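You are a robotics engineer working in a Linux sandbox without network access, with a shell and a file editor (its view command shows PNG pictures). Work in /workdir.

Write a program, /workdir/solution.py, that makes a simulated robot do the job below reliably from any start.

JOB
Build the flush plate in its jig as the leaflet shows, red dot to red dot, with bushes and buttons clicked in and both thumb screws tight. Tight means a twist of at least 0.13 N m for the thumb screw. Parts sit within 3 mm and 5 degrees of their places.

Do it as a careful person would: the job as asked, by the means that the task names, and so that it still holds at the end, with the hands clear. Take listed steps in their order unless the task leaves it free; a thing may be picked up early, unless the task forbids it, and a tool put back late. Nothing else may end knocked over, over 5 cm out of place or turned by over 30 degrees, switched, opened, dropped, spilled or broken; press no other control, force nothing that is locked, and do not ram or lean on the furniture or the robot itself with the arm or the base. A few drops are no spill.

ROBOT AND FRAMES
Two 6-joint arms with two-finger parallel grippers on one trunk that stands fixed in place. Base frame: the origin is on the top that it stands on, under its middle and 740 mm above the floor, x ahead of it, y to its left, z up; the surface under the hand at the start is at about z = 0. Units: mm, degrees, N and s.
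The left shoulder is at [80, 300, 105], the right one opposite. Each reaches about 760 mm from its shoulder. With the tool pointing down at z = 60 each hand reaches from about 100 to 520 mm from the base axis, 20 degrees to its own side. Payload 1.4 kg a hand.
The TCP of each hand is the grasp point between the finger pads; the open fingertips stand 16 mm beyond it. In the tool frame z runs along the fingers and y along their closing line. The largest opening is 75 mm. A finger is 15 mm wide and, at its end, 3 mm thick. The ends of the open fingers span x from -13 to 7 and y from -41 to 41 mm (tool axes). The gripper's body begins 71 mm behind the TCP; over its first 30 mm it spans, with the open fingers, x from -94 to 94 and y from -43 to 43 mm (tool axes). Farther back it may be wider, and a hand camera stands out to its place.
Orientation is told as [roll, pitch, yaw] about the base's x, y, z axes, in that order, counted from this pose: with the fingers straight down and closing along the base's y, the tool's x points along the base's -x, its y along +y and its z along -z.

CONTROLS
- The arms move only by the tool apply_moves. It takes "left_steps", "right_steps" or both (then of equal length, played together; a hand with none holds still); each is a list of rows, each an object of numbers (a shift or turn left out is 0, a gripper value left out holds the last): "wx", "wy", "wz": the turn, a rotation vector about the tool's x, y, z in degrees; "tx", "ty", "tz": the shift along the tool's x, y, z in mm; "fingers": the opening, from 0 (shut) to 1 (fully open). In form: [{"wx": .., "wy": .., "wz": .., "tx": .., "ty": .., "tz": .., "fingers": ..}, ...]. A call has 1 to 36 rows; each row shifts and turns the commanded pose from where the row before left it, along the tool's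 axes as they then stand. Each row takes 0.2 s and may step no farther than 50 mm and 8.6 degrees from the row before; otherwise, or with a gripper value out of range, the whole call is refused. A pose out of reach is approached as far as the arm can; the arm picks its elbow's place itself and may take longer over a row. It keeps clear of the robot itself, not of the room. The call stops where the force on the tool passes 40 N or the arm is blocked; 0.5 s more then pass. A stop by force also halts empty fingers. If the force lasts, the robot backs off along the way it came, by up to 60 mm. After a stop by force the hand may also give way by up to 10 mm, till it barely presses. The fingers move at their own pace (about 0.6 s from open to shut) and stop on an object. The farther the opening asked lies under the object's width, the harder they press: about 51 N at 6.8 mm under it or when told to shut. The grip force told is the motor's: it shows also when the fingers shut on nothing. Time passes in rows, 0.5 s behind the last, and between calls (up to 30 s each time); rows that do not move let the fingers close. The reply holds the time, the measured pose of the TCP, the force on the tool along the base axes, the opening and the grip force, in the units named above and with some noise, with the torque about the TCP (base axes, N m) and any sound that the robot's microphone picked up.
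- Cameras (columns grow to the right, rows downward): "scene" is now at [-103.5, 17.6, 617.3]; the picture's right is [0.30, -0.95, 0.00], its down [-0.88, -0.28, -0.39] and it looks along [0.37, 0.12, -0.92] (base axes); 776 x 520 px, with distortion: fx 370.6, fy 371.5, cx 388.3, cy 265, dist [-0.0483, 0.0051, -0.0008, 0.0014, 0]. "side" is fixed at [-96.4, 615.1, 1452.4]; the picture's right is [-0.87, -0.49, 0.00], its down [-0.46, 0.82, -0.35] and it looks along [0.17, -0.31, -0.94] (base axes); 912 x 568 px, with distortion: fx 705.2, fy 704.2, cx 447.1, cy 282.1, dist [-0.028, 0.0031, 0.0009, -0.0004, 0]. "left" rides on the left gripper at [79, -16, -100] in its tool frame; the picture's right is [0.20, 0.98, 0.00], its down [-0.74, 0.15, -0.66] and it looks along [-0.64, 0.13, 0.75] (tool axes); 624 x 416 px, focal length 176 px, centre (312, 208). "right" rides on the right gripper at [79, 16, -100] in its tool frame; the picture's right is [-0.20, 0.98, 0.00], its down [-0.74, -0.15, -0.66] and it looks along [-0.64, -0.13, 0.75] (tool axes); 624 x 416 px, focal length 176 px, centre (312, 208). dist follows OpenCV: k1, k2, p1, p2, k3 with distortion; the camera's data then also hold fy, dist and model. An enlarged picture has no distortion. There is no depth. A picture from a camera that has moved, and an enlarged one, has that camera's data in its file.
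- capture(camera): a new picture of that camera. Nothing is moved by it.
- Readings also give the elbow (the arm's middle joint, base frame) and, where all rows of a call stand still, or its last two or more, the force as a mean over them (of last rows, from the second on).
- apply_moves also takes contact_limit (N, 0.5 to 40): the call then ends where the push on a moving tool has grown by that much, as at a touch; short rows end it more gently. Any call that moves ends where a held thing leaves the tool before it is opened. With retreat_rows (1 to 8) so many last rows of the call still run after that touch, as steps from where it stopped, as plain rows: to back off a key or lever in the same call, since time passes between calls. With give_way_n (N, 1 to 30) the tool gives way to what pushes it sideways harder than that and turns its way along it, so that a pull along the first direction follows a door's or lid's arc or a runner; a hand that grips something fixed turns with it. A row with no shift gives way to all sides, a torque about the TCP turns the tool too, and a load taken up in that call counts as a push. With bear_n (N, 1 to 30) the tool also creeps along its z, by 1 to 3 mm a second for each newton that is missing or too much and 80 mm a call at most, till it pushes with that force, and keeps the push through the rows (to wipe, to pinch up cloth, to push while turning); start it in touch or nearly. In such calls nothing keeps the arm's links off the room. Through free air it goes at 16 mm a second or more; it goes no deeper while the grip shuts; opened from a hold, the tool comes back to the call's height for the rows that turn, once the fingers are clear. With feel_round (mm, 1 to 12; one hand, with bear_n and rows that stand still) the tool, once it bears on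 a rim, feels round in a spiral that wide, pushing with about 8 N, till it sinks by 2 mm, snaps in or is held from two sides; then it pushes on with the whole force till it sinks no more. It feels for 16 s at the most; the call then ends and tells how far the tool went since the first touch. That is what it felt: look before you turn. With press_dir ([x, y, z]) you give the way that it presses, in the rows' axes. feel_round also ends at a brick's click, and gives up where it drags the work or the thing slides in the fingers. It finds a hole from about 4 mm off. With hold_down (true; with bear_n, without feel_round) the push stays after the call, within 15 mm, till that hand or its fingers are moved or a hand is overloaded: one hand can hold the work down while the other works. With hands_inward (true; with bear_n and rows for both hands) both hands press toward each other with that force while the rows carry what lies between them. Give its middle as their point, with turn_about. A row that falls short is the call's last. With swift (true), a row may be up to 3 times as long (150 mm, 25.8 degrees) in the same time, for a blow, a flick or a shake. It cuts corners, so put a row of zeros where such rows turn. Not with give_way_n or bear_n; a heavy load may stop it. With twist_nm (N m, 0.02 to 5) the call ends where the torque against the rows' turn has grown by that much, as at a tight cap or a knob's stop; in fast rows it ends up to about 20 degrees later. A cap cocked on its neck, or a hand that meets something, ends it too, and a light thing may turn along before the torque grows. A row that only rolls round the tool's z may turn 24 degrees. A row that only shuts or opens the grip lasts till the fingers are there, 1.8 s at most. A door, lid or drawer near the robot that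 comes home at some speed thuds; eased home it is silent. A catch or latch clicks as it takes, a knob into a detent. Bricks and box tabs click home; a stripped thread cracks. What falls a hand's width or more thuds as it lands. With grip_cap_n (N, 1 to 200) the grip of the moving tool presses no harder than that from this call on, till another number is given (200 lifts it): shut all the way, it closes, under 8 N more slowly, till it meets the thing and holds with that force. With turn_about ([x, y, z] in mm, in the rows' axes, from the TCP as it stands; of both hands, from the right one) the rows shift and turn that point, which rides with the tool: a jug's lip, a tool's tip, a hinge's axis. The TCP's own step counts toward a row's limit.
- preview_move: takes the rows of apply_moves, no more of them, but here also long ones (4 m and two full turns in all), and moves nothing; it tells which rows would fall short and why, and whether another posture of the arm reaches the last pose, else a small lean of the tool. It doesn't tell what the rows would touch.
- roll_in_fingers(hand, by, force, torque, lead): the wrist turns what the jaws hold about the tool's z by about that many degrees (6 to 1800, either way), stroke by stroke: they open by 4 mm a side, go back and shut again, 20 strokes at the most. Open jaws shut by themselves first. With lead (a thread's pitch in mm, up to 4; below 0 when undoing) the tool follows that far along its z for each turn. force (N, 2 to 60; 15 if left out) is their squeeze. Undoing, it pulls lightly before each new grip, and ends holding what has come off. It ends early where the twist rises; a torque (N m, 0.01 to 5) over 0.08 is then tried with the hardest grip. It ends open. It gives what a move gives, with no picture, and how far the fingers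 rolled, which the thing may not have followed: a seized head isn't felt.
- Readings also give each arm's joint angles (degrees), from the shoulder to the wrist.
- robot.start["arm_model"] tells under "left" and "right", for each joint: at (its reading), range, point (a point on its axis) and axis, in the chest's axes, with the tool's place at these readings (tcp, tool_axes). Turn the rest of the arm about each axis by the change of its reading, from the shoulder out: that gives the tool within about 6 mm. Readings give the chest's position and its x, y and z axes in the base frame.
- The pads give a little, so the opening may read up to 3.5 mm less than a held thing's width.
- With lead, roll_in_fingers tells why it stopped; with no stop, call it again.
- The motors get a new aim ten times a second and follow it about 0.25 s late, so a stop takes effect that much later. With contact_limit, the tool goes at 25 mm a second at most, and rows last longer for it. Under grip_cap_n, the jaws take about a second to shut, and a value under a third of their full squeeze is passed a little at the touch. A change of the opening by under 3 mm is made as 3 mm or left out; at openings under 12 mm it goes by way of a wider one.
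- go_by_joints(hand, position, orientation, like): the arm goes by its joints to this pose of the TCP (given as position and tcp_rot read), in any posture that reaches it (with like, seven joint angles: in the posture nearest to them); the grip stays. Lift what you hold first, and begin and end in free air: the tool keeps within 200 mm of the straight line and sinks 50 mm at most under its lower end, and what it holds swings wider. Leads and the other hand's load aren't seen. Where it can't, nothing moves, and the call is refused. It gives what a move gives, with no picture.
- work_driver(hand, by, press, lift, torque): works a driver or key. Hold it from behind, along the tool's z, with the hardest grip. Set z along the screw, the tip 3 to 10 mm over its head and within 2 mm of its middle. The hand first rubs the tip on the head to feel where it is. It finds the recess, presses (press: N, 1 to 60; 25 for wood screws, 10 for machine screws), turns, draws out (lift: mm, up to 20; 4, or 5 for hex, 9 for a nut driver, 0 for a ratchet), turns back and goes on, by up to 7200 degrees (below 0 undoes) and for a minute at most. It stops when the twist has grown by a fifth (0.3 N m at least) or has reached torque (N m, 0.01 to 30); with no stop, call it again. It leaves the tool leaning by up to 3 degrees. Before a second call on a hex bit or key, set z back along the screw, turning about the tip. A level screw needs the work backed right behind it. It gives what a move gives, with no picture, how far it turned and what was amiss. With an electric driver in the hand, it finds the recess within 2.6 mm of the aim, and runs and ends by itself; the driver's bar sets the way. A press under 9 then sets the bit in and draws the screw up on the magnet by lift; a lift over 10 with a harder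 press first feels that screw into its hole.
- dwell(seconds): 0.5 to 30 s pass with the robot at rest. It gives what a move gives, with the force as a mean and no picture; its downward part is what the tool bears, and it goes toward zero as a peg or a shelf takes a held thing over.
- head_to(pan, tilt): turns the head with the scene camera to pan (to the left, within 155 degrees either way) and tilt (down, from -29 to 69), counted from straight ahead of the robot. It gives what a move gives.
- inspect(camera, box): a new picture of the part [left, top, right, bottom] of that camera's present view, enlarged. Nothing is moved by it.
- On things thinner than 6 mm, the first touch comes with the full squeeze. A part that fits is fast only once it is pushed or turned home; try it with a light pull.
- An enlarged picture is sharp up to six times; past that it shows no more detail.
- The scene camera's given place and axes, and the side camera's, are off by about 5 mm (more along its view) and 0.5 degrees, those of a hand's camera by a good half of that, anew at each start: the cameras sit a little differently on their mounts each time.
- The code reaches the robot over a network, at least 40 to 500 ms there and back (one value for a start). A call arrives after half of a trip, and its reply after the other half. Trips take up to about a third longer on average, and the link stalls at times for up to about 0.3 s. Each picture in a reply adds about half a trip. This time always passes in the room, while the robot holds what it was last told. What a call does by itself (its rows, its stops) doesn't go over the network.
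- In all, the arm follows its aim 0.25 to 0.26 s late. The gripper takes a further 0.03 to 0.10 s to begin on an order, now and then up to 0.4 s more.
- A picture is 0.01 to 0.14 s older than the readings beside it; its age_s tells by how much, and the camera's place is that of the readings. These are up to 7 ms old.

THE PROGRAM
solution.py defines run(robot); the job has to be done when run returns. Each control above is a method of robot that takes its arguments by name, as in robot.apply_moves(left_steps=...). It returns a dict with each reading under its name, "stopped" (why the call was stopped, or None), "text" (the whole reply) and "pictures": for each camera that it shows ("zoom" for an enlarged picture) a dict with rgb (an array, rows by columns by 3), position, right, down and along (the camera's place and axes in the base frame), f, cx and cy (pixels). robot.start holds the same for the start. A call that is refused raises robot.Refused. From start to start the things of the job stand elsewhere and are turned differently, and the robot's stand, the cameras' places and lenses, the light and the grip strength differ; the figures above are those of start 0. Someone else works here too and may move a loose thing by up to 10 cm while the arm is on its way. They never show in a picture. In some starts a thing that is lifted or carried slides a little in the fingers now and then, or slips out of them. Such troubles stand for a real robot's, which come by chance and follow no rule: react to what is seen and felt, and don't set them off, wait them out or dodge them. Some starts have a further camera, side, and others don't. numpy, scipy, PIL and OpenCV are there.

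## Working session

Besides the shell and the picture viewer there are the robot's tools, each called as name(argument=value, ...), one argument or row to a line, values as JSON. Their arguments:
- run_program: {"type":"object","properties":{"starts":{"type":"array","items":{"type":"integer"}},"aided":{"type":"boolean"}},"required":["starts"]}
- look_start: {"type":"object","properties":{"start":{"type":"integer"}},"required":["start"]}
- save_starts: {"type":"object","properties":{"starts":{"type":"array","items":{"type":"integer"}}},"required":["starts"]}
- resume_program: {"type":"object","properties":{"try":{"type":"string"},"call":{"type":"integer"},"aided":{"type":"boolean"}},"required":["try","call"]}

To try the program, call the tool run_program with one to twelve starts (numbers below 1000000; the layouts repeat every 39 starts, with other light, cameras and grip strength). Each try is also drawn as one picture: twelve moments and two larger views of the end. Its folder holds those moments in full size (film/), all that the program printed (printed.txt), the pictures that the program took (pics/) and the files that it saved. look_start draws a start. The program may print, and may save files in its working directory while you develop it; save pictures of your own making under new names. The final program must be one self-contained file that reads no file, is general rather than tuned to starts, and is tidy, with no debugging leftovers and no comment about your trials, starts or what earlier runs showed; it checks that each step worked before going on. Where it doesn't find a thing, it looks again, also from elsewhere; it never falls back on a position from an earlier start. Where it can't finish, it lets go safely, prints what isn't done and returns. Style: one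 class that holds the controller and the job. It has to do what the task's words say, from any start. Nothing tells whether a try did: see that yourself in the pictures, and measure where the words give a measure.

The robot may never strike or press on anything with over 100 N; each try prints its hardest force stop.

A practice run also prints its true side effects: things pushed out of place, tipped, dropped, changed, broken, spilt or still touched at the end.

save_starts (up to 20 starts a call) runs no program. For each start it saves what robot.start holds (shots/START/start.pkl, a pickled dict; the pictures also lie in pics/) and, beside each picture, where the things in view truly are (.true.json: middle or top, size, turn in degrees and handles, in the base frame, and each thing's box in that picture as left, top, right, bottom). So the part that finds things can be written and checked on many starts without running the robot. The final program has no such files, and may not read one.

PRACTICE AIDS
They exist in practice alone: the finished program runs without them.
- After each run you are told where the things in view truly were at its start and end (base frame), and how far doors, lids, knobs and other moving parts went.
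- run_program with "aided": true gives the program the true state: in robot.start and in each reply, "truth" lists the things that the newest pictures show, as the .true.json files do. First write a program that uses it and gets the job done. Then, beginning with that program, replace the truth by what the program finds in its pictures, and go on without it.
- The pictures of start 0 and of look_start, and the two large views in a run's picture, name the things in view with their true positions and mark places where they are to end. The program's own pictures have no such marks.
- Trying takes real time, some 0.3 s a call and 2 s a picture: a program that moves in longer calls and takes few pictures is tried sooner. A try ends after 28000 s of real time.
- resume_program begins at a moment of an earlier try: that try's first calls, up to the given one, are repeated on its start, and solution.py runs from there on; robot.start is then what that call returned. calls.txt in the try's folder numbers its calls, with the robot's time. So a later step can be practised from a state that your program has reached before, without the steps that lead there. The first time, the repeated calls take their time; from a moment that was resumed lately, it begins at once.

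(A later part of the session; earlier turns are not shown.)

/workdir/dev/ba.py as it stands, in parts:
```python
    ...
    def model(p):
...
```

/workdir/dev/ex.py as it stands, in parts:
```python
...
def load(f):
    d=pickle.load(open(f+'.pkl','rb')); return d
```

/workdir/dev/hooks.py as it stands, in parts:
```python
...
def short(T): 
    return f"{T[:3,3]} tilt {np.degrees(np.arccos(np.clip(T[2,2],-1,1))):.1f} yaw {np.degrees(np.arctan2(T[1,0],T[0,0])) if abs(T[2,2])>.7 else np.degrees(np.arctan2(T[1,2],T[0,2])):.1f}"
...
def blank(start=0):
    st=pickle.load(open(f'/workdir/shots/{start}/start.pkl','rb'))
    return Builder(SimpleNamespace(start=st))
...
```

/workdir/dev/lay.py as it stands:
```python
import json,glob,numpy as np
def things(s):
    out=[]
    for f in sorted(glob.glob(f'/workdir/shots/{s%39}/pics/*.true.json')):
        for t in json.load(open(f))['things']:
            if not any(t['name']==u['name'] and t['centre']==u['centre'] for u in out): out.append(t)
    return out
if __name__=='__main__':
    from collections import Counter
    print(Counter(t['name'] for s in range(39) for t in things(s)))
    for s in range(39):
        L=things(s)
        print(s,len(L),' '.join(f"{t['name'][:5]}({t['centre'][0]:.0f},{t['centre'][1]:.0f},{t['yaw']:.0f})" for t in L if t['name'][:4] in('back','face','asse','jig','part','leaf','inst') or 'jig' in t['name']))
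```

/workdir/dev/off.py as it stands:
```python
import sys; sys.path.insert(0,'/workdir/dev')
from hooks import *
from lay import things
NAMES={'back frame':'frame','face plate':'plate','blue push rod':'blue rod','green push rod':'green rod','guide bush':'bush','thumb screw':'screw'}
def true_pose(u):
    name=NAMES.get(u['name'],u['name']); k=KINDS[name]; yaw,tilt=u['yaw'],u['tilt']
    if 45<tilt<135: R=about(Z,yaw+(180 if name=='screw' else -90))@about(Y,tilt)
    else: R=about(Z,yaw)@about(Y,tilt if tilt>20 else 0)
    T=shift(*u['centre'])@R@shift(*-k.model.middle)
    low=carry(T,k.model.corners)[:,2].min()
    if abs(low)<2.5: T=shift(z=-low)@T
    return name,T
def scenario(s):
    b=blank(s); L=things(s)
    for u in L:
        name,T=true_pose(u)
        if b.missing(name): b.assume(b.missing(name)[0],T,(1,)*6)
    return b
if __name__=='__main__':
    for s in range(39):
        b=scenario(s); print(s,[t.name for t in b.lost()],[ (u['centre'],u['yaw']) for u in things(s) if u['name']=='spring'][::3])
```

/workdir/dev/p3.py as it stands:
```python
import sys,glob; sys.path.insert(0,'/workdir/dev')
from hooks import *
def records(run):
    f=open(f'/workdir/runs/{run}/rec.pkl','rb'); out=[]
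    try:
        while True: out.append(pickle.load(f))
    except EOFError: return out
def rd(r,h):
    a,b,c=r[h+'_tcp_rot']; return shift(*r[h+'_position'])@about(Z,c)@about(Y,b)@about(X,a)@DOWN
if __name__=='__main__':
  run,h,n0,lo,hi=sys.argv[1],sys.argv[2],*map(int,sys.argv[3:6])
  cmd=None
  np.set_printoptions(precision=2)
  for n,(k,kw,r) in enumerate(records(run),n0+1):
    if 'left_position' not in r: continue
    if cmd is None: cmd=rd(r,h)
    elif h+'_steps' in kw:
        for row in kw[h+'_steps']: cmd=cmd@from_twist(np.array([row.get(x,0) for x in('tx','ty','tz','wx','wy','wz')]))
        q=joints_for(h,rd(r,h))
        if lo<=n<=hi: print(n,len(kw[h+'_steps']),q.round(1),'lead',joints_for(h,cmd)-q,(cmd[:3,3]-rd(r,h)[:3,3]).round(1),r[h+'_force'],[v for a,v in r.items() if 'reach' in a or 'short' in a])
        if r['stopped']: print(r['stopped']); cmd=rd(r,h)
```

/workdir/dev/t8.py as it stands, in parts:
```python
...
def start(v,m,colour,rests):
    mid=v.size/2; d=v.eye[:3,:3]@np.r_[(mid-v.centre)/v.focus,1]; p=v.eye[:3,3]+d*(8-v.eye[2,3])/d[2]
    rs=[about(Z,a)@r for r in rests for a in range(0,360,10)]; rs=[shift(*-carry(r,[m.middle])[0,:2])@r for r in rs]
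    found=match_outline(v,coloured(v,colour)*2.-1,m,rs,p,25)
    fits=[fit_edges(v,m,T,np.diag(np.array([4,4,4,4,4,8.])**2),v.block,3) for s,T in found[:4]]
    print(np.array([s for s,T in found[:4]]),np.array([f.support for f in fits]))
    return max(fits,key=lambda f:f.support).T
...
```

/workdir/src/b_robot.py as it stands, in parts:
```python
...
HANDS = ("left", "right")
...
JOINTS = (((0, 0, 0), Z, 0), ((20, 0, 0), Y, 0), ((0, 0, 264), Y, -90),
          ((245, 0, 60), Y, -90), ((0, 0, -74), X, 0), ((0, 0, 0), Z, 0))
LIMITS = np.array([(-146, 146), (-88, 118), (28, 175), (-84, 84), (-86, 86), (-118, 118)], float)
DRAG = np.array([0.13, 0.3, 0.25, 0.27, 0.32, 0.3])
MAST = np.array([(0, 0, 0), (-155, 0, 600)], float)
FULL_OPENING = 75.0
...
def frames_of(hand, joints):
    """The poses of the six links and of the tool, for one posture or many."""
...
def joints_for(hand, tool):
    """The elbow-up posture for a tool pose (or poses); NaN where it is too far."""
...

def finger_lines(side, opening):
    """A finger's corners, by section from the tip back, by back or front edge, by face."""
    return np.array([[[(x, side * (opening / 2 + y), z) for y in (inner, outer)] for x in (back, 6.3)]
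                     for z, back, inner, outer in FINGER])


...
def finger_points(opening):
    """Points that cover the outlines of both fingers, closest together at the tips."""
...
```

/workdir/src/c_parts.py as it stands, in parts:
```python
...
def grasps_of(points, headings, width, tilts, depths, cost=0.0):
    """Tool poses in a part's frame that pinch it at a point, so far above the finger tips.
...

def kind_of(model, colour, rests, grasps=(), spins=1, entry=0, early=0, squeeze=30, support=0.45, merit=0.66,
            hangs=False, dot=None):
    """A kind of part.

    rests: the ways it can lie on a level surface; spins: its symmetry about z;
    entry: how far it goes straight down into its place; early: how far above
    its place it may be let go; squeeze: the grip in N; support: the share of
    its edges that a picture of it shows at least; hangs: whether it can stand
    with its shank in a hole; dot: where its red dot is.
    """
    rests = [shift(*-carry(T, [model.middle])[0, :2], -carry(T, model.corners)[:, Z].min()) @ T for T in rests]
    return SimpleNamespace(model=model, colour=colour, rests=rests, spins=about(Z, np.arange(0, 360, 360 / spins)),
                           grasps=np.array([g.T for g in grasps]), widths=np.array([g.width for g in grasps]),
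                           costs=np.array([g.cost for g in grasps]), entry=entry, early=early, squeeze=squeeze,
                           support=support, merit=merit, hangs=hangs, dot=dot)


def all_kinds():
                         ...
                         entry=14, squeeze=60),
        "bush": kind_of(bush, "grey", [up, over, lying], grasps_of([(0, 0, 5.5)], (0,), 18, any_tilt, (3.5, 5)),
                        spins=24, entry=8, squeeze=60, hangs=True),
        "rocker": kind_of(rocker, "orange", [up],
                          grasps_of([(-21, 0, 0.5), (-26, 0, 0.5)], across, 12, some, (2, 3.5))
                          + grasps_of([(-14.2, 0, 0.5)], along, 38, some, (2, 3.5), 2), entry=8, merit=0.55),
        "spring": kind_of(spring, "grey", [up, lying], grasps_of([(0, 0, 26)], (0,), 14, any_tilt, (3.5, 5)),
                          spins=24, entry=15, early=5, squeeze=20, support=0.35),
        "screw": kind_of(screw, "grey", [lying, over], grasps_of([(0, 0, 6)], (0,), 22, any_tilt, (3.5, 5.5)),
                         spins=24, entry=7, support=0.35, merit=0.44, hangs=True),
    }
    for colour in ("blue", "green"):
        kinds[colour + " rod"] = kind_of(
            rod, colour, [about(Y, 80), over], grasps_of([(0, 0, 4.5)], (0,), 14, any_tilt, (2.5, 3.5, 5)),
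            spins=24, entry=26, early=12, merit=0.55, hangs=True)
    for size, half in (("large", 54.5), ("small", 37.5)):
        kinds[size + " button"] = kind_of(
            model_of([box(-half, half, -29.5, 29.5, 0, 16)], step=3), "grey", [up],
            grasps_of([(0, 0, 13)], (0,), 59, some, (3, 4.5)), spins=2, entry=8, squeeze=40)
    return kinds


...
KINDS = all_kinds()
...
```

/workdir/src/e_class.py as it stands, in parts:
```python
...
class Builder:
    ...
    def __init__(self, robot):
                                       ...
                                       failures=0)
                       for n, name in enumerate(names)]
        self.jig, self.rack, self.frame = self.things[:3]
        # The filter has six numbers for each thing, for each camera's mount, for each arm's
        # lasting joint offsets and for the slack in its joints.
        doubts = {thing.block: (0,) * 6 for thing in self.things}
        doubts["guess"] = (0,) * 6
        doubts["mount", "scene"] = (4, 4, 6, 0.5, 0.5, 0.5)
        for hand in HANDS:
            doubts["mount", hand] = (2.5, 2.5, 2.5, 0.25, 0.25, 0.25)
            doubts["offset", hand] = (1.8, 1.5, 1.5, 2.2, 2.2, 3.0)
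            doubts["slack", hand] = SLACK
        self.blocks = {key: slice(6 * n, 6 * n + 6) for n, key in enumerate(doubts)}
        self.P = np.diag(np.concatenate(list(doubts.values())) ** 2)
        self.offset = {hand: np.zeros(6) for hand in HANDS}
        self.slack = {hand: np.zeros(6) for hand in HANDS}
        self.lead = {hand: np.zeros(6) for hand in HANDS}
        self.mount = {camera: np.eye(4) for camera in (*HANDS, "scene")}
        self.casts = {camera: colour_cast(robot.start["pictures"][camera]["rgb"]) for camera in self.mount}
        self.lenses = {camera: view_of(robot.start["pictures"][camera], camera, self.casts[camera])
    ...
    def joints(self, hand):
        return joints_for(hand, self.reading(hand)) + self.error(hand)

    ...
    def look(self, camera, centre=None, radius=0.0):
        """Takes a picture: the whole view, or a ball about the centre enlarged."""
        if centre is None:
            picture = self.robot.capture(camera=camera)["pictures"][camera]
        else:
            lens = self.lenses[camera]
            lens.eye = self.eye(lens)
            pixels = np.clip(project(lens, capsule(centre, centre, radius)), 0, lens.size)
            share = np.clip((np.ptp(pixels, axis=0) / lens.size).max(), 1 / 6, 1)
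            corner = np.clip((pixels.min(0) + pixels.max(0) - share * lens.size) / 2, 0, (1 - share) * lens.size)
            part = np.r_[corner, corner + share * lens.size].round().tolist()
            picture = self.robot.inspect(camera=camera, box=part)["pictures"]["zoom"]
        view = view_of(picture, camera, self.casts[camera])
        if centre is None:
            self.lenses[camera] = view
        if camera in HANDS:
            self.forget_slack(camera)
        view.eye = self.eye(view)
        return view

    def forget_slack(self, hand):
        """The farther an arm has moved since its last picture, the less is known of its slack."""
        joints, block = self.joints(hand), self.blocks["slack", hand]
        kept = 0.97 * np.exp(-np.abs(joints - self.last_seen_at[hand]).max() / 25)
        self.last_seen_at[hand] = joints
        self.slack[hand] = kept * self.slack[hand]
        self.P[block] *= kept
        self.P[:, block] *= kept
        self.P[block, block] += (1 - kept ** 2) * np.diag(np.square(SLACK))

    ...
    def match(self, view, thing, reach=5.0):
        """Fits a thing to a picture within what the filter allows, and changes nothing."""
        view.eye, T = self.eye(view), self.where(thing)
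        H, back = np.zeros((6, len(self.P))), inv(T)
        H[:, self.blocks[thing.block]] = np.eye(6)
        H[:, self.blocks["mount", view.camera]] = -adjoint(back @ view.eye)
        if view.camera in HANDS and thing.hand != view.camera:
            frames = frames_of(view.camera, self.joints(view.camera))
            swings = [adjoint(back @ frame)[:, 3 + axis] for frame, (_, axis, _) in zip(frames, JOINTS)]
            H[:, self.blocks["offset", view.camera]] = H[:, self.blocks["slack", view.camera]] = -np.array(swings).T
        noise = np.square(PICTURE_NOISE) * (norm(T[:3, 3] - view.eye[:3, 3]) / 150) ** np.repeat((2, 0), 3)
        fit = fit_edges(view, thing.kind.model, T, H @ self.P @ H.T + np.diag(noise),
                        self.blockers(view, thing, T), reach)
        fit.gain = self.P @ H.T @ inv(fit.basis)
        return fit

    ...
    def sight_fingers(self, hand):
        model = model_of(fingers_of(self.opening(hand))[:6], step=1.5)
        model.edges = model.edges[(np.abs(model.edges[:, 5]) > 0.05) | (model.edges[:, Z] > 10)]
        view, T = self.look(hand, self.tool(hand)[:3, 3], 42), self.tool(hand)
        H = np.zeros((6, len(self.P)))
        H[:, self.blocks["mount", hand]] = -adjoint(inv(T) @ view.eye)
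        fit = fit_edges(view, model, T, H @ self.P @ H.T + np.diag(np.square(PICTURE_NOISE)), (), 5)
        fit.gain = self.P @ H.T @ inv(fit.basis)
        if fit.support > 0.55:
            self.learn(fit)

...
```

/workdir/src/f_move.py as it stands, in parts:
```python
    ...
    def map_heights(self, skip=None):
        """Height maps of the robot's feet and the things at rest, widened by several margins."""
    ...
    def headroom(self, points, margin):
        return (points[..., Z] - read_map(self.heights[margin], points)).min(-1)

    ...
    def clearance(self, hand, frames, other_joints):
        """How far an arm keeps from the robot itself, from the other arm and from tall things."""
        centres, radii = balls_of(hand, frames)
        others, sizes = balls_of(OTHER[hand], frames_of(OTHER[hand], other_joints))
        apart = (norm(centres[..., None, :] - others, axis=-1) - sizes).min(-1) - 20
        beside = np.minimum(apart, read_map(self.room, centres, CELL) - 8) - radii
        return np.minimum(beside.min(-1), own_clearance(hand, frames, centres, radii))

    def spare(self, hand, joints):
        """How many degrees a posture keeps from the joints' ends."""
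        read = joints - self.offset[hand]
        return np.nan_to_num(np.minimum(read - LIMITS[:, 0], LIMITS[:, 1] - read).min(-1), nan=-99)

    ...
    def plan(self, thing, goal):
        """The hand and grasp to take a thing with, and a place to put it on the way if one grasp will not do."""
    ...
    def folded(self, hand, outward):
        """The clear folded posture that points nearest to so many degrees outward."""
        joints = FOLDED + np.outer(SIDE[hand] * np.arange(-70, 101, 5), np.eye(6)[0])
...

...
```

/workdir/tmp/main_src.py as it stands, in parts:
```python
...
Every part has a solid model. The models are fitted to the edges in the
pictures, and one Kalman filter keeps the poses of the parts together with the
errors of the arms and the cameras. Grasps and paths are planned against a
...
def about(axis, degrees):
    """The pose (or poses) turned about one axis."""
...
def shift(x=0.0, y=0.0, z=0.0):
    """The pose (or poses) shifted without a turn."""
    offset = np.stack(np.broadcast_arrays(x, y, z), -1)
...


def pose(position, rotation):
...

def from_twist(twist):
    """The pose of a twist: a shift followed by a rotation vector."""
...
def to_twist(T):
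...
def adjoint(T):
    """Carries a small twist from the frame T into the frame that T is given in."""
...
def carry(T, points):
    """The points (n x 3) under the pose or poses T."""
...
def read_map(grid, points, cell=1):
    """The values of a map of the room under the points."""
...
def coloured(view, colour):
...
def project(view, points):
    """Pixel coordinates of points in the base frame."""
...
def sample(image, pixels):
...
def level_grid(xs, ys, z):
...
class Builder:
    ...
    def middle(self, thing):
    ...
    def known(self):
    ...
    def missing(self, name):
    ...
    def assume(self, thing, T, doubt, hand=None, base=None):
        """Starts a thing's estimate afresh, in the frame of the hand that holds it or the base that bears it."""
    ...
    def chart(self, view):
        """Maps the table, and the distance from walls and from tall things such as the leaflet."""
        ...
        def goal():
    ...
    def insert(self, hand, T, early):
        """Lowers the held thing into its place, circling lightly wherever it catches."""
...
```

```bash
cd /workdir; python3 - <<'E'
p='dev/off.py'; s=open(p).read()
s=s[:s.index('def scenario')]+'''def scenario(s):
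    b=blank(s); L=things(s)
    for u in L:
        if NAMES.get(u['name'],u['name']) not in KINDS: continue
        name,T=true_pose(u)
        if b.missing(name): b.assume(b.missing(name)[0],T,(1,)*6)
    sp=[u for u in L if u['name']=='spring']; mid=np.mean([u['centre'] for u in sp],0)
    rack=shift(*mid[:2])@about(Z,sp[0]['yaw'])@shift(40,-24)
    view=b.lenses['scene']; view.eye=b.eye(view); b.chart(view)
    wood=coloured(view,'wood'); sc=lambda T:sample(wood,project(view,carry(T,level_grid(np.arange(-150,150,10),np.arange(-70,70,10),18).reshape(-1,3)))[None]).mean()
    b.assume(b.rack,rack,(1,)*6); b.assume(b.jig,max((rack@shift(x,30) for x in(-320,320)),key=sc),(1,)*6)
    b.green[:]=False; b.not_green[:]=False; b.chart(view)
    for h in HANDS: b.rest[h]=b.folded(h,65)
    return b
if __name__=='__main__':
    for s in map(int,sys.argv[1:]):
        b=scenario(s); out=[]
        for n,(name,place) in enumerate(STEPS):
            base=b.jig if n==0 else b.frame; goal=base.T@place
            c=[t for t in b.known() if t.name==name and not t.built]
            if not c:
                out.append(name[:3]+'?'); continue
            t=min(c,key=lambda t:norm(b.middle(t)-goal[:3,3])); w=name[:3]+':'
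            try:
                for _ in range(3):
                    p=b.plan(t,goal); w+=f"{p.hand[0]}{p.cost:.0f}"
                    if p.stop is None: break
                    t.T=p.stop
            except Setback as e: w+='FAIL'
            out.append(w); t.T=goal; t.built=True
        print(s,b.jig.T[:2,3].round(),' '.join(out),flush=True)
'''
open(p,'w').write(s)
E
cd tmp; (python3 ../dev/off.py $(seq 0 2 38) > a.txt 2>&1 &); mkdir -p t2; cd t2; time python3 /workdir/dev/off.py $(seq 1 2 38) > ../b.txt 2>&1; sleep 20; cat ../a.txt ../b.txt | sort -n | sed 's/spr://g'
```

```text
0 [295. 180.] fra:l3 bus:l1 bus:r2 blu:r6l3 gre:r2 roc:l3 roc:r2 l0 l1 l1 r1 pla:l4 scr:r3 scr:r4l2 lar:l1 sma:r1
1 [295. 280.] fra:l0 bus:l1 bus:l4 blu:r7l3 gre:r11l3 roc:l7l1 roc:r4l1 l0 l0 l0 l1 pla:l4 scr:l7l4 scr:r4 lar:l0 sma:l1
2 [ 295. -320.] fra:r1 bus:r5r1 bus? blu:r7r3 gre:r11r2 roc:r1 roc:r2 r0 r0 r0 r0 pla:r5 scr:FAIL scr:r4 lar:r0 sma:r7r0
3 [312. 157.] fra:l0 bus:l7l1 bus:l1 blu:r6r3 gre:l5 roc:r6l1 roc:r2 l1 l1 r1 r1 pla:l4 scr:l4 scr:r5l2 lar:l0 sma:FAIL
4 [333. 232.] fra:l1 bus:FAIL bus:l11l1 blu:l6l3 gre:l9l3 roc:l3 roc:l1 l0 l0 l1 l1 pla:l4 scr:r5l2 scr:l8r2 lar:l1 sma:l2
5 [249. 314.] fra:l0 bus:l1 bus:l1 blu:l7l4 gre:FAIL roc:l1 roc:r6l1 l0 l0 l0 l0 pla:l3 scr:l5l3 scr:r5l2 lar:l0 sma:l2
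6 [295.  80.] fra:l3 bus:l1 bus:r1 blu:l6l3 gre:r6r3 roc:FAIL roc:r3 r1 r1 r0 r0 pla:l1 scr:FAIL scr:r5l2 lar:r7 sma:r1
7 [245. 330.] fra:l0 bus:l2 bus:l1 blu:l7l4 gre:r5 roc:l1 roc:r5l1 l0 l0 l0 l0 pla:l3 scr:l3 scr:r4 lar:l0 sma:l0
8 [295. 180.] fra:l0 bus:l1 bus:l1 blu:FAIL gre:r7r4 roc:r5l1 roc:r4 l0 l1 l1 r1 pla:l0 scr:r10l2 scr:r2 lar:l1 sma:r1
9 [199. 156.] fra:l0 bus:l6 bus:l2 blu:r3 gre:r16r4 roc:r5l1 roc:l9l1 l0 l1 r1 r1 pla:l3 scr:r6l4 scr:r5r2 lar:l1 sma:r1
10 [322. 279.] fra:l0 bus:l1 bus:l4 blu:r10l4 gre:FAIL roc:l1 roc:l1 l0 l0 l0 l1 pla:l1 scr:l5l2 scr:r5r2 lar:l3 sma:r3l0
11 [271. 178.] fra:l1 bus:l2 bus:r2 blu:r10r3 gre:l7l3 roc:r9l1 roc:r4l1 l0 l1 r1 r1 pla:l2 scr:r4l2 scr:r5l2 lar:l1 sma:l1
12 [295. 180.] fra:l0 bus:l1 bus:r3 blu:r3 gre:r7r4 roc:l1 roc:r7l2 l0 l1 l1 r1 pla:l0 scr:l5l2 scr:r3 lar:r3l0 sma:r1
13 [295. 280.] fra:l3 bus:l1 bus:r5l1 blu:l6l3 gre:l5 roc:l1 roc:l2 l0 l0 l0 l1 pla:l8l1 scr:FAIL scr:l5l2 lar:l1 sma:l6
14 [295. 280.] fra:l4 bus:l1 bus:l1 blu:l6l3 gre:r4 roc:l4 roc:r4l1 l0 l0 l0 l1 pla:l1 scr:FAIL scr:r3 lar:r4l0 sma:l1
15 [295. 180.] fra:l0 bus:l4 bus:r2 blu:l4 gre:r6r4 roc:FAIL roc:r5l1 l0 l1 l1 r1 pla:l4 scr:l2 scr:r4l2 lar:l2 sma:FAIL
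16 [310. 275.] fra:l0 bus:l1 bus:l6l1 blu:FAIL gre:r6l4 roc:l6 roc:l1 l0 l0 l0 l1 pla:l4 scr:l5l3 scr:l10l2 lar:l1 sma:l1
17 [286.  32.] fra:l3 bus:l1 bus:r1 blu:r4 gre:FAIL roc:r2 roc:r1 r0 r0 r0 r0 pla:l1 scr:r5l2 scr:r7l2 lar:r1 sma:r0
18 [295. 280.] fra:l0 bus:l2 bus:l1 blu:l6l3 gre:r6r4 roc:l3 roc:l1 l0 l0 l0 l1 pla:l4 scr:l4l2 scr:r2 lar:l0 sma:r3l0
19 [295. 280.] fra:l0 bus:l1 bus:l9l1 blu:r7l3 gre:l6l3 roc:l2 roc:r4l1 l0 l0 l0 l1 pla:l9l1 scr:FAIL scr:l4 lar:l4 sma:l2
20 [302. 170.] fra:l0 bus:l1 bus:r5l1 blu:r6r3 gre:r4 roc:l2 roc:r5l1 l0 l1 r1 r1 pla:l1 scr:r5l2 scr:r5l2 lar:l1 sma:r1
21 [295. 280.] fra:l0 bus:l1 bus:l2 blu:l7l3 gre:r7r4 roc:l4 roc:r5 l0 l0 l0 l1 pla:l1 scr:FAIL scr:r5l2 lar:l1 sma:l0
22 [406. 201.] fra:l0 bus:l1 bus:l1 blu:l7l3 gre:l7l3 roc:r9l1 roc:l1 l0 l0 l0 l0 pla:FAIL scr:FAIL scr:l6l2 lar:l6 sma:l1
23 [244. 190.] fra:l1 bus:l1 bus:r2 blu:r3 gre:r5 roc:r10l1 roc:r6l1 l0 l1 l1 r1 pla:l3 scr:r5l2 scr:r5l2 lar:l2 sma:r1
24 [299. 247.] fra:l1 bus:l2 bus:l1 blu:FAIL gre:l6l3 roc:l1 roc:l8l1 l0 l0 l1 l1 pla:l4 scr:r5l3 scr:r4l2 lar:l2 sma:r4
25 [ 262. -230.] fra:r1 bus:r2 bus:r1 blu:r6r3 gre:r7r3 roc:r2 roc:r10r1 r0 r0 r0 r0 pla:l4r1 scr:FAIL scr:r5r2 lar:r2 sma:r1
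26 [ 295. -320.] fra:r1 bus:r3 bus:FAIL blu:r4 gre:r3 roc:r1 roc:r1 r0 r0 r0 r0 pla:r1 scr:r9r2 scr:r2 lar:r2 sma:FAIL
27 [ 295. -220.] fra:r1 bus:r1 bus:r2 blu:r8r3 gre:r6r3 roc:r1 roc:r1 r0 r0 r0 r0 pla:r5 scr:r1 scr:r5r2 lar:r1 sma:r0
28 [295. 280.] fra:l0 bus:l2 bus:l1 blu:l6l3 gre:l6l3 roc:l1 roc:l1 l0 l0 l0 l1 pla:l4 scr:r6l2 scr:l2 lar:l0 sma:r2
29 [277. 265.] fra:l0 bus:l3 bus:r6l1 blu:r8l5 gre:l1 roc:l1 roc:l7l1 l0 l0 l0 l1 pla:l8l1 scr:FAIL scr:r5l2 lar:FAIL sma:l1
30 [248. 349.] fra:l1 bus:l2 bus:r4l1 blu:l6l3 gre:l8l4 roc:l1 roc:r6l1 l0 l0 l0 l0 pla:l4 scr:l7l2 scr:FAIL lar:l0 sma:l1
31 [331. 288.] fra:l0 bus:l7l1 bus:l3 blu:l6l3 gre:r7l3 roc:r4l1 roc:r5 l0 l0 l0 l1 pla:l4 scr:r5l2 scr:r5r2 lar:FAIL sma:l0
32 [295. 280.] fra:l3 bus:l2 bus:l2 blu:l5 gre:r12l5 roc:l1 roc:l1 l0 l0 l0 l1 pla:l4 scr:l1 scr:l6l3 lar:l1 sma:l0
33 [295. 280.] fra:l1 bus:l1 bus:l4 blu:l6l3 gre:l2 roc:l1 roc:l6 l0 l0 l0 l1 pla:l3 scr:r8l2 scr:r6l2 lar:l1 sma:r2
34 [288. 173.] fra:l0 bus:l2 bus:r2 blu:l4 gre:FAIL roc:r4l1 roc:r2 l0 l1 r1 r1 pla:l1 scr:l4l2 scr:r5r2 lar:l0 sma:l3
35 [245. 130.] fra:l0 bus:l1 bus:r1 blu:r12r3 gre:r7r3 roc:l2 roc:r7r1 l1 l1 r0 r1 pla:l1 scr:FAIL scr:r2 lar:l2 sma:r1
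36 [245. 230.] fra:l0 bus:l1 bus:r2 blu:r11r3 gre:r4 roc:l1 roc:r2 l0 l0 l0 l1 pla:l1 scr:l2 scr:FAIL lar:l1 sma:l1
37 [202. 331.] fra:l1 bus:l1 bus:l2 blu:l7l4 gre:l7l4 roc:l5 roc:l3 l0 l0 l0 l0 pla:l9 scr:l6l2 scr:r5r2 lar:l0 sma:l0
38 [320. 156.] fra:l0 bus:l1 bus:r2 blu:l6l3 gre:l6l3 roc:l4 roc:r2 l1 l1 r1 r1 pla:l1 scr:r5l2 scr:FAIL lar:l2 sma:r1
real	0m59.817s
user	0m58.997s
sys	0m0.441s
```

```bash
cd /workdir; python3 - <<'E'
p='dev/off.py'; s=open(p).read()
s=s.replace("except Setback as e: w+='FAIL'","except Setback as e: w+='FAIL'; why(b,s,t)")
s=s.replace("if __name__","""def why(b,s,t):
    b.map_heights(); k=t.kind; txt=''
    for h in HANDS:
        P=(t.T@k.spins[:,None]@k.grasps).reshape(-1,4,4); W=np.tile(k.widths,len(k.spins)); ok=(P[:,2,2]<-.5)&(np.abs(P[:,2,1])<.3); P,W=P[ok],W[ok]
        q=joints_for(h,P); sp=b.spare(h,q); ok=sp>2
        txt+=f' {h[0]} r={norm(b.middle(t)[:2]-BASE[h][:2]):.0f} spare {sp.max():.0f}'
        if ok.any():
            P,q,W=P[ok],q[ok],W[ok]; cl=b.clearance(h,frames_of(h,q),b.rest[OTHER[h]]); ti=np.array([b.headroom(carry(p,finger_points(w+8)),1) for p,w in zip(P,W)]); ov=b.headroom(carry(P,b.bodies[h]),10)
            txt+=f' n{len(P)} clear {cl.max():.0f} tight {ti.max():.1f} over {ov.max():.0f} all {((cl>-5)&(ti>.8)&(ov>5)).sum()}'
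    print('WHY',s,t.name,b.middle(t).round(),short(t.T)[short(t.T).index('tilt'):],'room',read_map(b.room,b.middle(t),CELL).round(),txt)
if __name__""")
open(p,'w').write(s)
E
cd tmp; (python3 ../dev/off.py 2 4 6 8 10 14 16 22 24 26 30 34 36 38 > a.txt 2>&1 &); cd t2; python3 /workdir/dev/off.py 3 5 13 15 17 19 21 25 29 31 35 > ../b.txt 2>&1; sleep 12; cat ../a.txt ../b.txt | grep WHY | sed -E 's/ +/ /g;s/WHY//'
```

```text
 2 screw [ 350. -497. 11.] tilt 90.0 yaw 151.0 room 196.0 l r=848 spare -99 r r=351 spare 55 n118 clear 130 tight -6.4 over 63 all 0
 4 bush [392. 127. 9.] tilt 0.0 yaw -135.0 room 138.0 l r=374 spare 58 n744 clear 111 tight -8.0 over 64 all 0 r r=541 spare 72 n232 clear 115 tight -9.2 over 49 all 0
 6 rocker [ 127. -240. 4.] tilt 0.0 yaw -83.0 room 380.0 l r=544 spare 63 n32 clear -11 tight 1.4 over -0 all 0 r r=90 spare 26 n216 clear 22 tight 3.0 over 11 all 0
 6 screw [ 319. -100. 15.] tilt 180.0 yaw 99.0 room 255.0 l r=477 spare 71 n547 clear 176 tight 2.1 over 47 all 7 r r=327 spare 53 n791 clear 180 tight 1.8 over 49 all 6
 8 blue rod [283. 0. 6.] tilt 81.0 yaw 126.0 room 276.0 l r=374 spare 54 n180 clear 154 tight -9.3 over 43 all 0 r r=374 spare 51 n384 clear 181 tight -9.1 over 41 all 0
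 10 green rod [389. 169. 6.] tilt 81.0 yaw 44.0 room 175.0 l r=354 spare 54 n366 clear 131 tight -10.0 over 58 all 0 r r=573 spare 67 n70 clear 131 tight -14.2 over 5 all 0
 14 screw [197. 190. 11.] tilt 90.0 yaw 93.0 room 370.0 l r=176 spare 34 n272 clear 59 tight -6.1 over 71 all 0 r r=509 spare 71 n68 clear 86 tight -6.8 over 66 all 0
 16 blue rod [623. -20. 6.] tilt 80.0 yaw 171.0 room 80.0 l r=648 spare 52 n50 clear 3 tight 3.7 over 26 all 0 r r=629 spare 53 n54 clear 8 tight 3.7 over 27 all 0
 22 plate [714. 393. 7.] tilt 0.0 yaw -117.0 room 236.0 l r=661 spare -1 r r=953 spare -99
 22 screw [263. 102. 15.] tilt 180.0 yaw -75.0 room 291.0 l r=284 spare 49 n846 clear 164 tight 1.8 over 46 all 2 r r=450 spare 67 n633 clear 156 tight 0.5 over 46 all 0
 24 blue rod [136. 281. 6.] tilt 81.0 yaw -96.0 room 420.0 l r=78 spare 25 n408 clear -13 tight 4.8 over 51 all 0 r r=586 spare 67 n90 clear 1 tight 3.5 over -6 all 0
 26 bush [ 593. -742. 9.] tilt 0.0 yaw 60.0 room 132.0 l r=1170 spare -99 r r=692 spare 3 n1 clear 42 tight 6.8 over -29 all 0
 26 small button [ 476. -659. 8.] tilt 0.0 yaw 46.0 room 131.0 l r=1045 spare -99 r r=549 spare -99
 30 screw [ 230. -110. 11.] tilt 90.0 yaw 94.0 room 265.0 l r=444 spare 65 n95 clear 99 tight -18.4 over 60 all 0 r r=255 spare 43 n205 clear 85 tight -19.7 over 72 all 0
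 34 green rod [ 108. -190. 6.] tilt 81.0 yaw -78.0 room 335.0 l r=492 spare 67 n111 clear 21 tight 0.9 over 51 all 0 r r=120 spare 28 n402 clear -6 tight 1.6 over 45 all 0
 36 screw [ 255. -231. 11.] tilt 90.0 yaw 4.0 room 245.0 l r=566 spare 32 n60 clear 39 tight -27.0 over 45 all 0 r r=207 spare 40 n142 clear 93 tight -18.3 over 64 all 0
 38 screw [ 243. -300. 15.] tilt 180.0 yaw -56.0 room 225.0 l r=627 spare 47 n54 clear 45 tight -17.2 over 18 all 0 r r=183 spare 36 n938 clear 85 tight 2.5 over 65 all 19
 3 small button [496. 125. 8.] tilt 0.0 yaw -5.0 room 75.0 l r=470 spare 68 n24 clear 35 tight 9.6 over 67 all 0 r r=609 spare -2
 5 green rod [305. -59. 6.] tilt 81.0 yaw 168.0 room 320.0 l r=435 spare 63 n172 clear 139 tight -21.0 over 57 all 0 r r=344 spare 51 n381 clear 77 tight -21.4 over 57 all 0
 13 screw [390. 170. 11.] tilt 90.0 yaw -76.0 room 170.0 l r=355 spare 55 n200 clear 107 tight -6.4 over 67 all 0 r r=574 spare 54 n40 clear 103 tight -7.3 over 32 all 0
 15 rocker [459. -15. 4.] tilt 0.0 yaw 138.0 room 45.0 l r=508 spare 73 n40 clear -15 tight 2.2 over 54 all 0 r r=490 spare 69 n136 clear -3 tight 3.0 over 72 all 0
 15 small button [409. 75. 8.] tilt 0.0 yaw 91.0 room 94.0 l r=415 spare 48 n56 clear 13 tight -8.0 over 63 all 0 r r=512 spare 52 n20 clear 13 tight -8.8 over 62 all 0
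 17 green rod [ 323. -112. 6.] tilt 81.0 yaw -14.0 room 215.0 l r=489 spare 70 n120 clear 146 tight -13.3 over 46 all 0 r r=323 spare 51 n286 clear 146 tight -12.9 over 64 all 0
 19 screw [261. 100. 11.] tilt 90.0 yaw 55.0 room 305.0 l r=284 spare 45 n320 clear 155 tight -4.4 over 52 all 0 r r=448 spare 66 n89 clear 147 tight -6.1 over 44 all 0
 21 screw [ 195. -104. 11.] tilt 90.0 yaw -57.0 room 325.0 l r=426 spare 66 n92 clear 66 tight -17.1 over 69 all 0 r r=238 spare 39 n296 clear 102 tight -16.7 over 69 all 0
 25 screw [ 175. -341. 15.] tilt 180.0 yaw -7.0 room 384.0 l r=651 spare 36 n32 clear 16 tight -16.7 over -2 all 0 r r=122 spare 30 n1008 clear 40 tight 2.5 over 54 all 0
 29 screw [226. 103. 11.] tilt 90.0 yaw 15.0 room 335.0 l r=258 spare 42 n272 clear 141 tight -6.4 over 52 all 0 r r=436 spare 63 n138 clear 137 tight -7.1 over 50 all 0
 29 large button [493. 225. 8.] tilt 0.0 yaw -103.0 room 65.0 l r=439 spare 18 n96 clear -2 tight 10.0 over 77 all 0 r r=681 spare -35
 31 large button [423. 118. 8.] tilt 0.0 yaw -98.0 room 238.0 l r=406 spare 35 n80 clear 170 tight -6.9 over 70 all 0 r r=554 spare 53 n12 clear 122 tight -7.2 over 44 all 0
 35 screw [278. -50. 15.] tilt 180.0 yaw 102.0 room 230.0 l r=412 spare 63 n697 clear 150 tight 2.5 over 47 all 18 r r=332 spare 53 n798 clear 152 tight 2.5 over 53 all 20
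```

```bash
cd /workdir/tmp; cat > t.py <<'E'
import sys; sys.path.insert(0,'/workdir/dev')
from off import *
import cv2
cases=[(2,350,-497),(4,392,127),(8,283,0),(10,389,169),(14,197,190),(30,230,-110),(36,255,-231),(5,305,-59),(13,390,170),(15,409,75),(17,323,-112),(19,261,100),(21,195,-104),(29,226,103),(31,423,118),(3,496,125),(15,459,-15),(29,493,225),(26,593,-742),(16,623,-20)]
ims=[]
for s,x,y in cases:
    b=scenario(s); v=b.lenses['scene']; v.eye=b.eye(v)
    st=pickle.load(open(f'/workdir/shots/{s}/start.pkl','rb'))
    if 'side' in st['pictures'] and s in(26,):
        pass
    g=level_grid(np.arange(x-90,x+90,.75),np.arange(y-90,y+90,.75),8)
    im=sample(st['pictures']['scene']['rgb'][:,:,::-1],project(v,g)).astype(np.uint8).copy()
    for t in b.known():
        for so in t.kind.model.solids[:2 if t.name not in('jig','rack') else 1]:
            p=(carry(t.T,so)[:,:2]-(x-90,y-90))/.75
            cv2.polylines(im,[cv2.convexHull(p.round().astype(np.int32))],True,(0,255,255),1)
    im=im.transpose(1,0,2)[::-1,::-1].copy(); cv2.putText(im,str(s),(3,15),0,.6,(0,0,255),2); ims.append(im)
cv2.imwrite('/workdir/v/a.png',np.vstack([np.hstack(ims[i:i+5]) for i in range(0,20,5)]))
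E
python3 t.py
```

```text
(no output)
```

View /workdir/v/a.png

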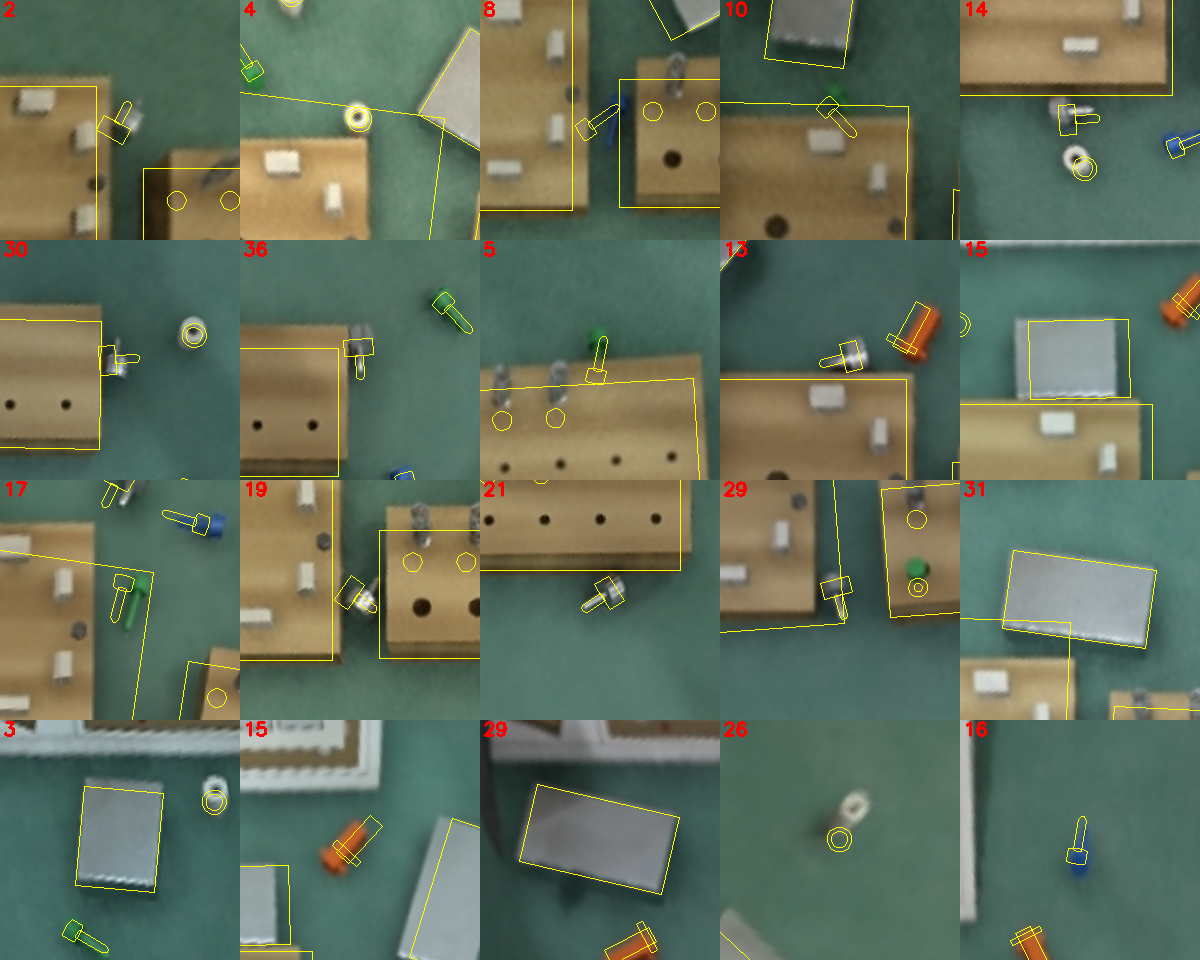

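```bash
cd /workdir/tmp; cat > t.py <<'E'
import sys; sys.path.insert(0,'/workdir/dev')
from p3 import *
np.set_printoptions(precision=2)
def jac(h,q):
    fr=frames_of(h,q); p=fr[6][:3,3]
    return np.array([np.r_[np.cross(f[:3,a],p-f[:3,3])/1000,f[:3,a]] for f,(_,a,_) in zip(fr,JOINTS)])
rows=[]
for run in ('018_start0','019_start0','022_start0'):
  for h in HANDS:
    cmd=None; ok=True
    for n,(k,kw,r) in enumerate(records(run)):
        if 'left_position' not in r: continue
        if cmd is None: cmd=rd(r,h)
        elif h+'_steps' in kw:
            if 'bear_n' in kw: break
            for row in kw[h+'_steps']: cmd=cmd@from_twist(np.array([row.get(x,0) for x in('tx','ty','tz','wx','wy','wz')]))
            q=joints_for(h,rd(r,h))
            if r['stopped']: cmd=rd(r,h); continue
            if any('reach' in a for a in r): break
            tau=jac(h,q)@np.r_[r[h+'_force'],r[h+'_moment']]
            rows.append(np.r_[joints_for(h,cmd)-q,tau])
            if r[h+'_force'][2]>9: print(run,h,n,q.round(),'lead',rows[-1][:6],'tau',tau,r[h+'_force'])
E
python3 t.py
```

```text
Traceback (most recent call last):
  File "/workdir/tmp/t.py", line 11, in <module>
    for n,(k,kw,r) in enumerate(records(run)):
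                                ~~~~~~~^^^^^
  File "/workdir/dev/p3.py", line 4, in records
    f=open(f'/workdir/runs/{run}/rec.pkl','rb'); out=[]
FileNotFoundError: [Errno 2] No such file or directory: '/workdir/runs/018_start0/rec.pkl'
```

```bash
cd /workdir/tmp; sed -i "s/('018_start0','019_start0','022_start0')/('022_start0',)/" t.py; python3 t.py
```

```text
022_start0 left 21 [-21.   1. 123.  54.  -3. -60.] lead [-0.36  1.21  2.71 -3.92 -0.44  0.09] tau [-0.17 -3.28 -3.8  -0.18  0.22 -0.05] [1.8, -1.2, 14.5]
022_start0 left 22 [-21.   1. 124.  54.  -3. -60.] lead [-0.34  2.    3.4  -5.32 -0.72  0.2 ] tau [-0.19 -3.99 -3.99  0.4   0.39  0.03] [-0.1, -0.8, 18.5]
022_start0 right 47 [62. 49. 47. 73.  7. 27.] lead [-0.1   1.54  2.09 -3.84  0.94  0.22] tau [ 0.   -5.26 -3.88 -1.18 -0.09  0.06] [2.4, 4.7, 11.6]
022_start0 right 48 [62. 48. 49. 71.  7. 27.] lead [ 0.12  3.83  1.45 -5.71  1.29  0.37] tau [-0.28 -6.78 -4.25 -0.48 -0.16  0.12] [1.9, 2.0, 15.4]
022_start0 right 49 [62. 51. 49. 67.  7. 27.] lead [-0.08  2.72  0.49 -3.65  1.32  0.16] tau [-0.12 -5.15 -2.59  0.28 -0.12  0.  ] [-0.4, -1.4, 11.3]
022_start0 right 51 [62. 50. 50. 66.  7. 27.] lead [-0.27  1.74  1.61 -3.46  1.36 -0.22] tau [ 0.11 -6.5  -4.74 -1.43 -0.06  0.22] [2.7, 5.2, 13.5]
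022_start0 right 52 [62. 50. 52. 65.  7. 27.] lead [-0.08  3.24  0.77 -3.1   0.94  0.17] tau [-0.14 -5.35 -3.13 -0.19 -0.11 -0.04] [0.5, 0.6, 11.7]
022_start0 right 53 [62. 50. 51. 65.  7. 27.] lead [-0.13  3.24  2.23 -4.64  0.72 -0.35] tau [ 0.01 -5.42 -2.59  0.51 -0.02 -0.03] [-1.0, -2.0, 12.2]
022_start0 right 54 [62. 49. 53. 64.  7. 27.] lead [-0.24  4.54  2.07 -5.24  0.65 -0.37] tau [ 0.02 -6.89 -2.57  1.51 -0.   -0.06] [-2.9, -5.9, 16.0]
022_start0 right 55 [62. 48. 54. 63.  7. 27.] lead [-0.16  5.54  2.93 -6.85  0.74 -0.32] tau [-0.1  -9.56 -5.41 -0.08 -0.08  0.03] [0.3, -0.1, 21.1]
022_start0 right 56 [62. 48. 55. 62.  7. 27.] lead [-0.07  7.04  3.13 -8.24  0.68 -0.19] tau [  0.11 -11.15  -5.75   0.54   0.02  -0.01] [-1.4, -2.6, 24.9]
022_start0 right 57 [62. 48. 56. 61.  7. 27.] lead [-0.09  8.7   3.36 -9.99  0.73 -0.15] tau [  0.25 -12.63  -6.24   0.98   0.02  -0.05] [-2.4, -3.9, 28.6]
022_start0 right 58 [62. 48. 56. 61.  7. 27.] lead [ -0.12   9.89   3.69 -12.19   0.74   0.22] tau [  0.04 -14.05  -6.13   1.97   0.07  -0.17] [-4.1, -8.0, 32.2]
```

```bash
cd /workdir; python3 - <<'E'
p='src/b_robot.py'; s=open(p).read()
s=s.replace("""DRAG = np.array([0.13, 0.3, 0.25, 0.27, 0.32, 0.3])
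""","""# How far each joint trails its command through friction, and its stiffness in N mm a degree.
DRAG = np.array([0.13, 0.3, 0.25, 0.27, 0.32, 0.3])
STIFFNESS = np.repeat([1400.0, 175.0], 3)
""")
s=s.replace('''def finger_lines(side''','''def swings_of(frames, T):
    """The twist in the frame T for one degree of each joint, by columns."""
    return np.array([adjoint(inv(T) @ frame)[:, 3 + axis] for frame, (_, axis, _) in zip(frames, JOINTS)]).T


def finger_lines(side''')
open(p,'w').write(s)

p='src/c_parts.py'; s=open(p).read()
s=s.replace("""    rests = [shift(*-carry(T""","""    grasps = [grasp for grasp in grasps if not pierces(carry(grasp.T, finger_points(grasp.width + 1.5)), model)]
    rests = [shift(*-carry(T""")
s=s.replace('''def kind_of(''','''def pierces(points, model):
    return any(((points @ hull[:, :3].T + hull[:, 3]).max(1) < 0).any() for hull in model.hulls)


def kind_of(''')
s=s.replace("""        "screw": kind_of(screw, "grey", [lying, over], grasps_of([(0, 0, 6)], (0,), 22, any_tilt, (3.5, 5.5)),
""","""        "screw": kind_of(screw, "grey", [lying, over],
                         grasps_of([(0, 0, 6)], (0,), 22, any_tilt, (3.5, 5.5))
                         + grasps_of([(0, 0, -9)], (0,), 6, any_tilt, (3.5, 5), 1.5),
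""")
s=s.replace("""            rod, colour, [about(Y, 80), over], grasps_of([(0, 0, 4.5)], (0,), 14, any_tilt, (2.5, 3.5, 5)),
""","""            rod, colour, [about(Y, 80), over],
            grasps_of([(0, 0, 4.5)], (0,), 14, any_tilt, (2.5, 3.5, 5))
            + grasps_of([(0, 0, -9)], (0,), 6, any_tilt, (2, 3.5), 1.5),
""")
open(p,'w').write(s)

p='src/e_class.py'; s=open(p).read()
s=s.replace("""        if view.camera in HANDS and thing.hand != view.camera:
            frames = frames_of(view.camera, self.joints(view.camera))
            swings = [adjoint(back @ frame)[:, 3 + axis] for frame, (_, axis, _) in zip(frames, JOINTS)]
            H[:, self.blocks["offset", view.camera]] = H[:, self.blocks["slack", view.camera]] = -np.array(swings).T
""","""        for hand in HANDS:
            swings = swings_of(frames_of(hand, self.joints(hand)), T) * ((hand == thing.hand) - (hand == view.camera))
            H[:, self.blocks["offset", hand]] = H[:, self.blocks["slack", hand]] = swings
""")
s=s.replace("""        H, back = np.zeros((6, len(self.P))), inv(T)
""","""        H = np.zeros((6, len(self.P)))
""").replace("-adjoint(back @ view.eye)\n        for hand","-adjoint(inv(T) @ view.eye)\n        for hand")
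s=s.replace("""        if camera in HANDS:
            self.forget_slack(camera)
""","""        for hand in HANDS:
            self.forget_slack(hand)
""")
s=s.replace("kept = 0.97 * np.exp(-np.abs(joints - self.last_seen_at[hand]).max() / 25)","kept = 0.97 * np.exp(-np.abs(joints - self.last_seen_at[hand]).max() / 25)")
open(p,'w').write(s)
E
python3 - <<'E'
import sys; sys.path.insert(0,'/workdir/dev'); import os; os.chdir('/workdir/tmp')
from p3 import *
import time
print({k:len(v.grasps) for k,v in KINDS.items()}, time.process_time())
# picture pose against the reading
b=blank(0); last=None
for n,(k,kw,r) in enumerate(records('022_start0')[:60]):
    if k in('capture','inspect'):
        p=list(r['pictures'].values())[0]; h=kw['camera']
        G=pose(p['position'],np.c_[p['right'],p['down'],p['along']])
        if k=='capture' and last: print(n,k,to_twist(inv(rd(last,h)@b.brackets[h])@G).round(2),p.get('age_s'),[a for a in r if a!='pictures'])
    else: last=r
E
```

```text
{'jig': 0, 'rack': 0, 'frame': 116, 'plate': 252, 'bush': 192, 'rocker': 300, 'spring': 192, 'screw': 283, 'blue rod': 412, 'green rod': 412, 'large button': 52, 'small button': 52} 1.709871221
1 capture [ 1.5 -1.8 -1.7  0.  -0.1 -0. ] 0.044 ['stopped', 'taken']
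13 capture [ 1.4 -1.2 -1.1  0.  -0.  -0.1] 0.031 ['stopped', 'taken']
27 capture [ 1.3 -1.1 -1.  -0.1 -0.   0. ] 0.022 ['stopped', 'taken']
31 capture [ 0.6  0.4  0.8 -0.   0.1  0.1] 0.02 ['stopped', 'taken']
43 capture [ 0.3 -0.   1.   0.1  0.   0.1] 0.031 ['stopped', 'taken']
```

```bash
cd /workdir/tmp; cat > t.py <<'E'
import sys; sys.path.insert(0,'/workdir/dev')
from p3 import *
np.set_printoptions(precision=2)
b=blank(0); print([b.brackets[h][:3,3] for h in HANDS]); last=None
R=records('022_start0')
for n,(k,kw,r) in enumerate(R[:60]):
    if k in('capture','inspect'):
        p=list(r['pictures'].values())[0]; h=kw['camera']
        if last: T=rd(last,h); print(n,h[0],k[0],(inv(T)@np.r_[p['position'],1])[:3],'base',p['position']-(T@b.brackets[h])[:3,3],T[:3,3].round(),'rows',len(lk.get(h+'_steps',[])))
    else: last=r; lk=kw
E
python3 t.py
```

```text
[array([  77.1 ,  -16.  , -100.89]), array([  79.19,   16.5 , -101.41])]
1 l c [  79.79  -15.04 -101.02] base [1.3  2.55 0.12] [429. 265.  82.] rows 5
2 l i [  79.7   -15.03 -100.82] base [ 1.3   2.45 -0.08] [429. 265.  82.] rows 5
4 l i [  79.69  -14.93 -101.1 ] base [1.27 2.5  0.21] [428. 267.  38.] rows 5
11 l i [  79.42  -14.76 -100.87] base [ 1.36  2.26 -0.05] [424. 267.  41.] rows 1
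13 l c [  78.97  -14.97 -100.88] base [ 0.71  2.01 -0.13] [299. 240.  90.] rows 6
14 l i [  78.97  -14.97 -100.88] base [ 0.71  2.01 -0.13] [299. 240.  90.] rows 6
16 l i [  78.67  -14.72 -101.1 ] base [1.03 1.76 0.11] [299. 239.  56.] rows 4
27 l c [  78.88  -15.05 -100.92] base [ 0.67  1.9  -0.06] [297. 241.  84.] rows 4
28 l i [  78.88  -15.05 -100.92] base [ 0.67  1.9  -0.06] [297. 241.  84.] rows 4
31 r c [  78.22   16.89 -101.08] base [-0.05  1.09 -0.15] [ 359. -206.   82.] rows 17
32 r i [  78.22   16.89 -101.08] base [-0.05  1.09 -0.15] [ 359. -206.   82.] rows 17
34 r i [  78.38   16.67 -101.05] base [ 0.11  0.87 -0.2 ] [ 356. -209.   39.] rows 4
41 r i [  77.88   16.86 -101.3 ] base [0.08 1.35 0.14] [ 357. -210.   44.] rows 1
43 r c [  78.48   16.67 -100.65] base [-0.16  0.89 -0.56] [294. 134. 101.] rows 11
44 r i [  78.6    16.67 -100.58] base [-0.16  0.79 -0.66] [294. 134. 101.] rows 11
46 r i [  78.48   16.56 -101.  ] base [-0.06  0.79 -0.24] [282. 125.  73.] rows 5
```

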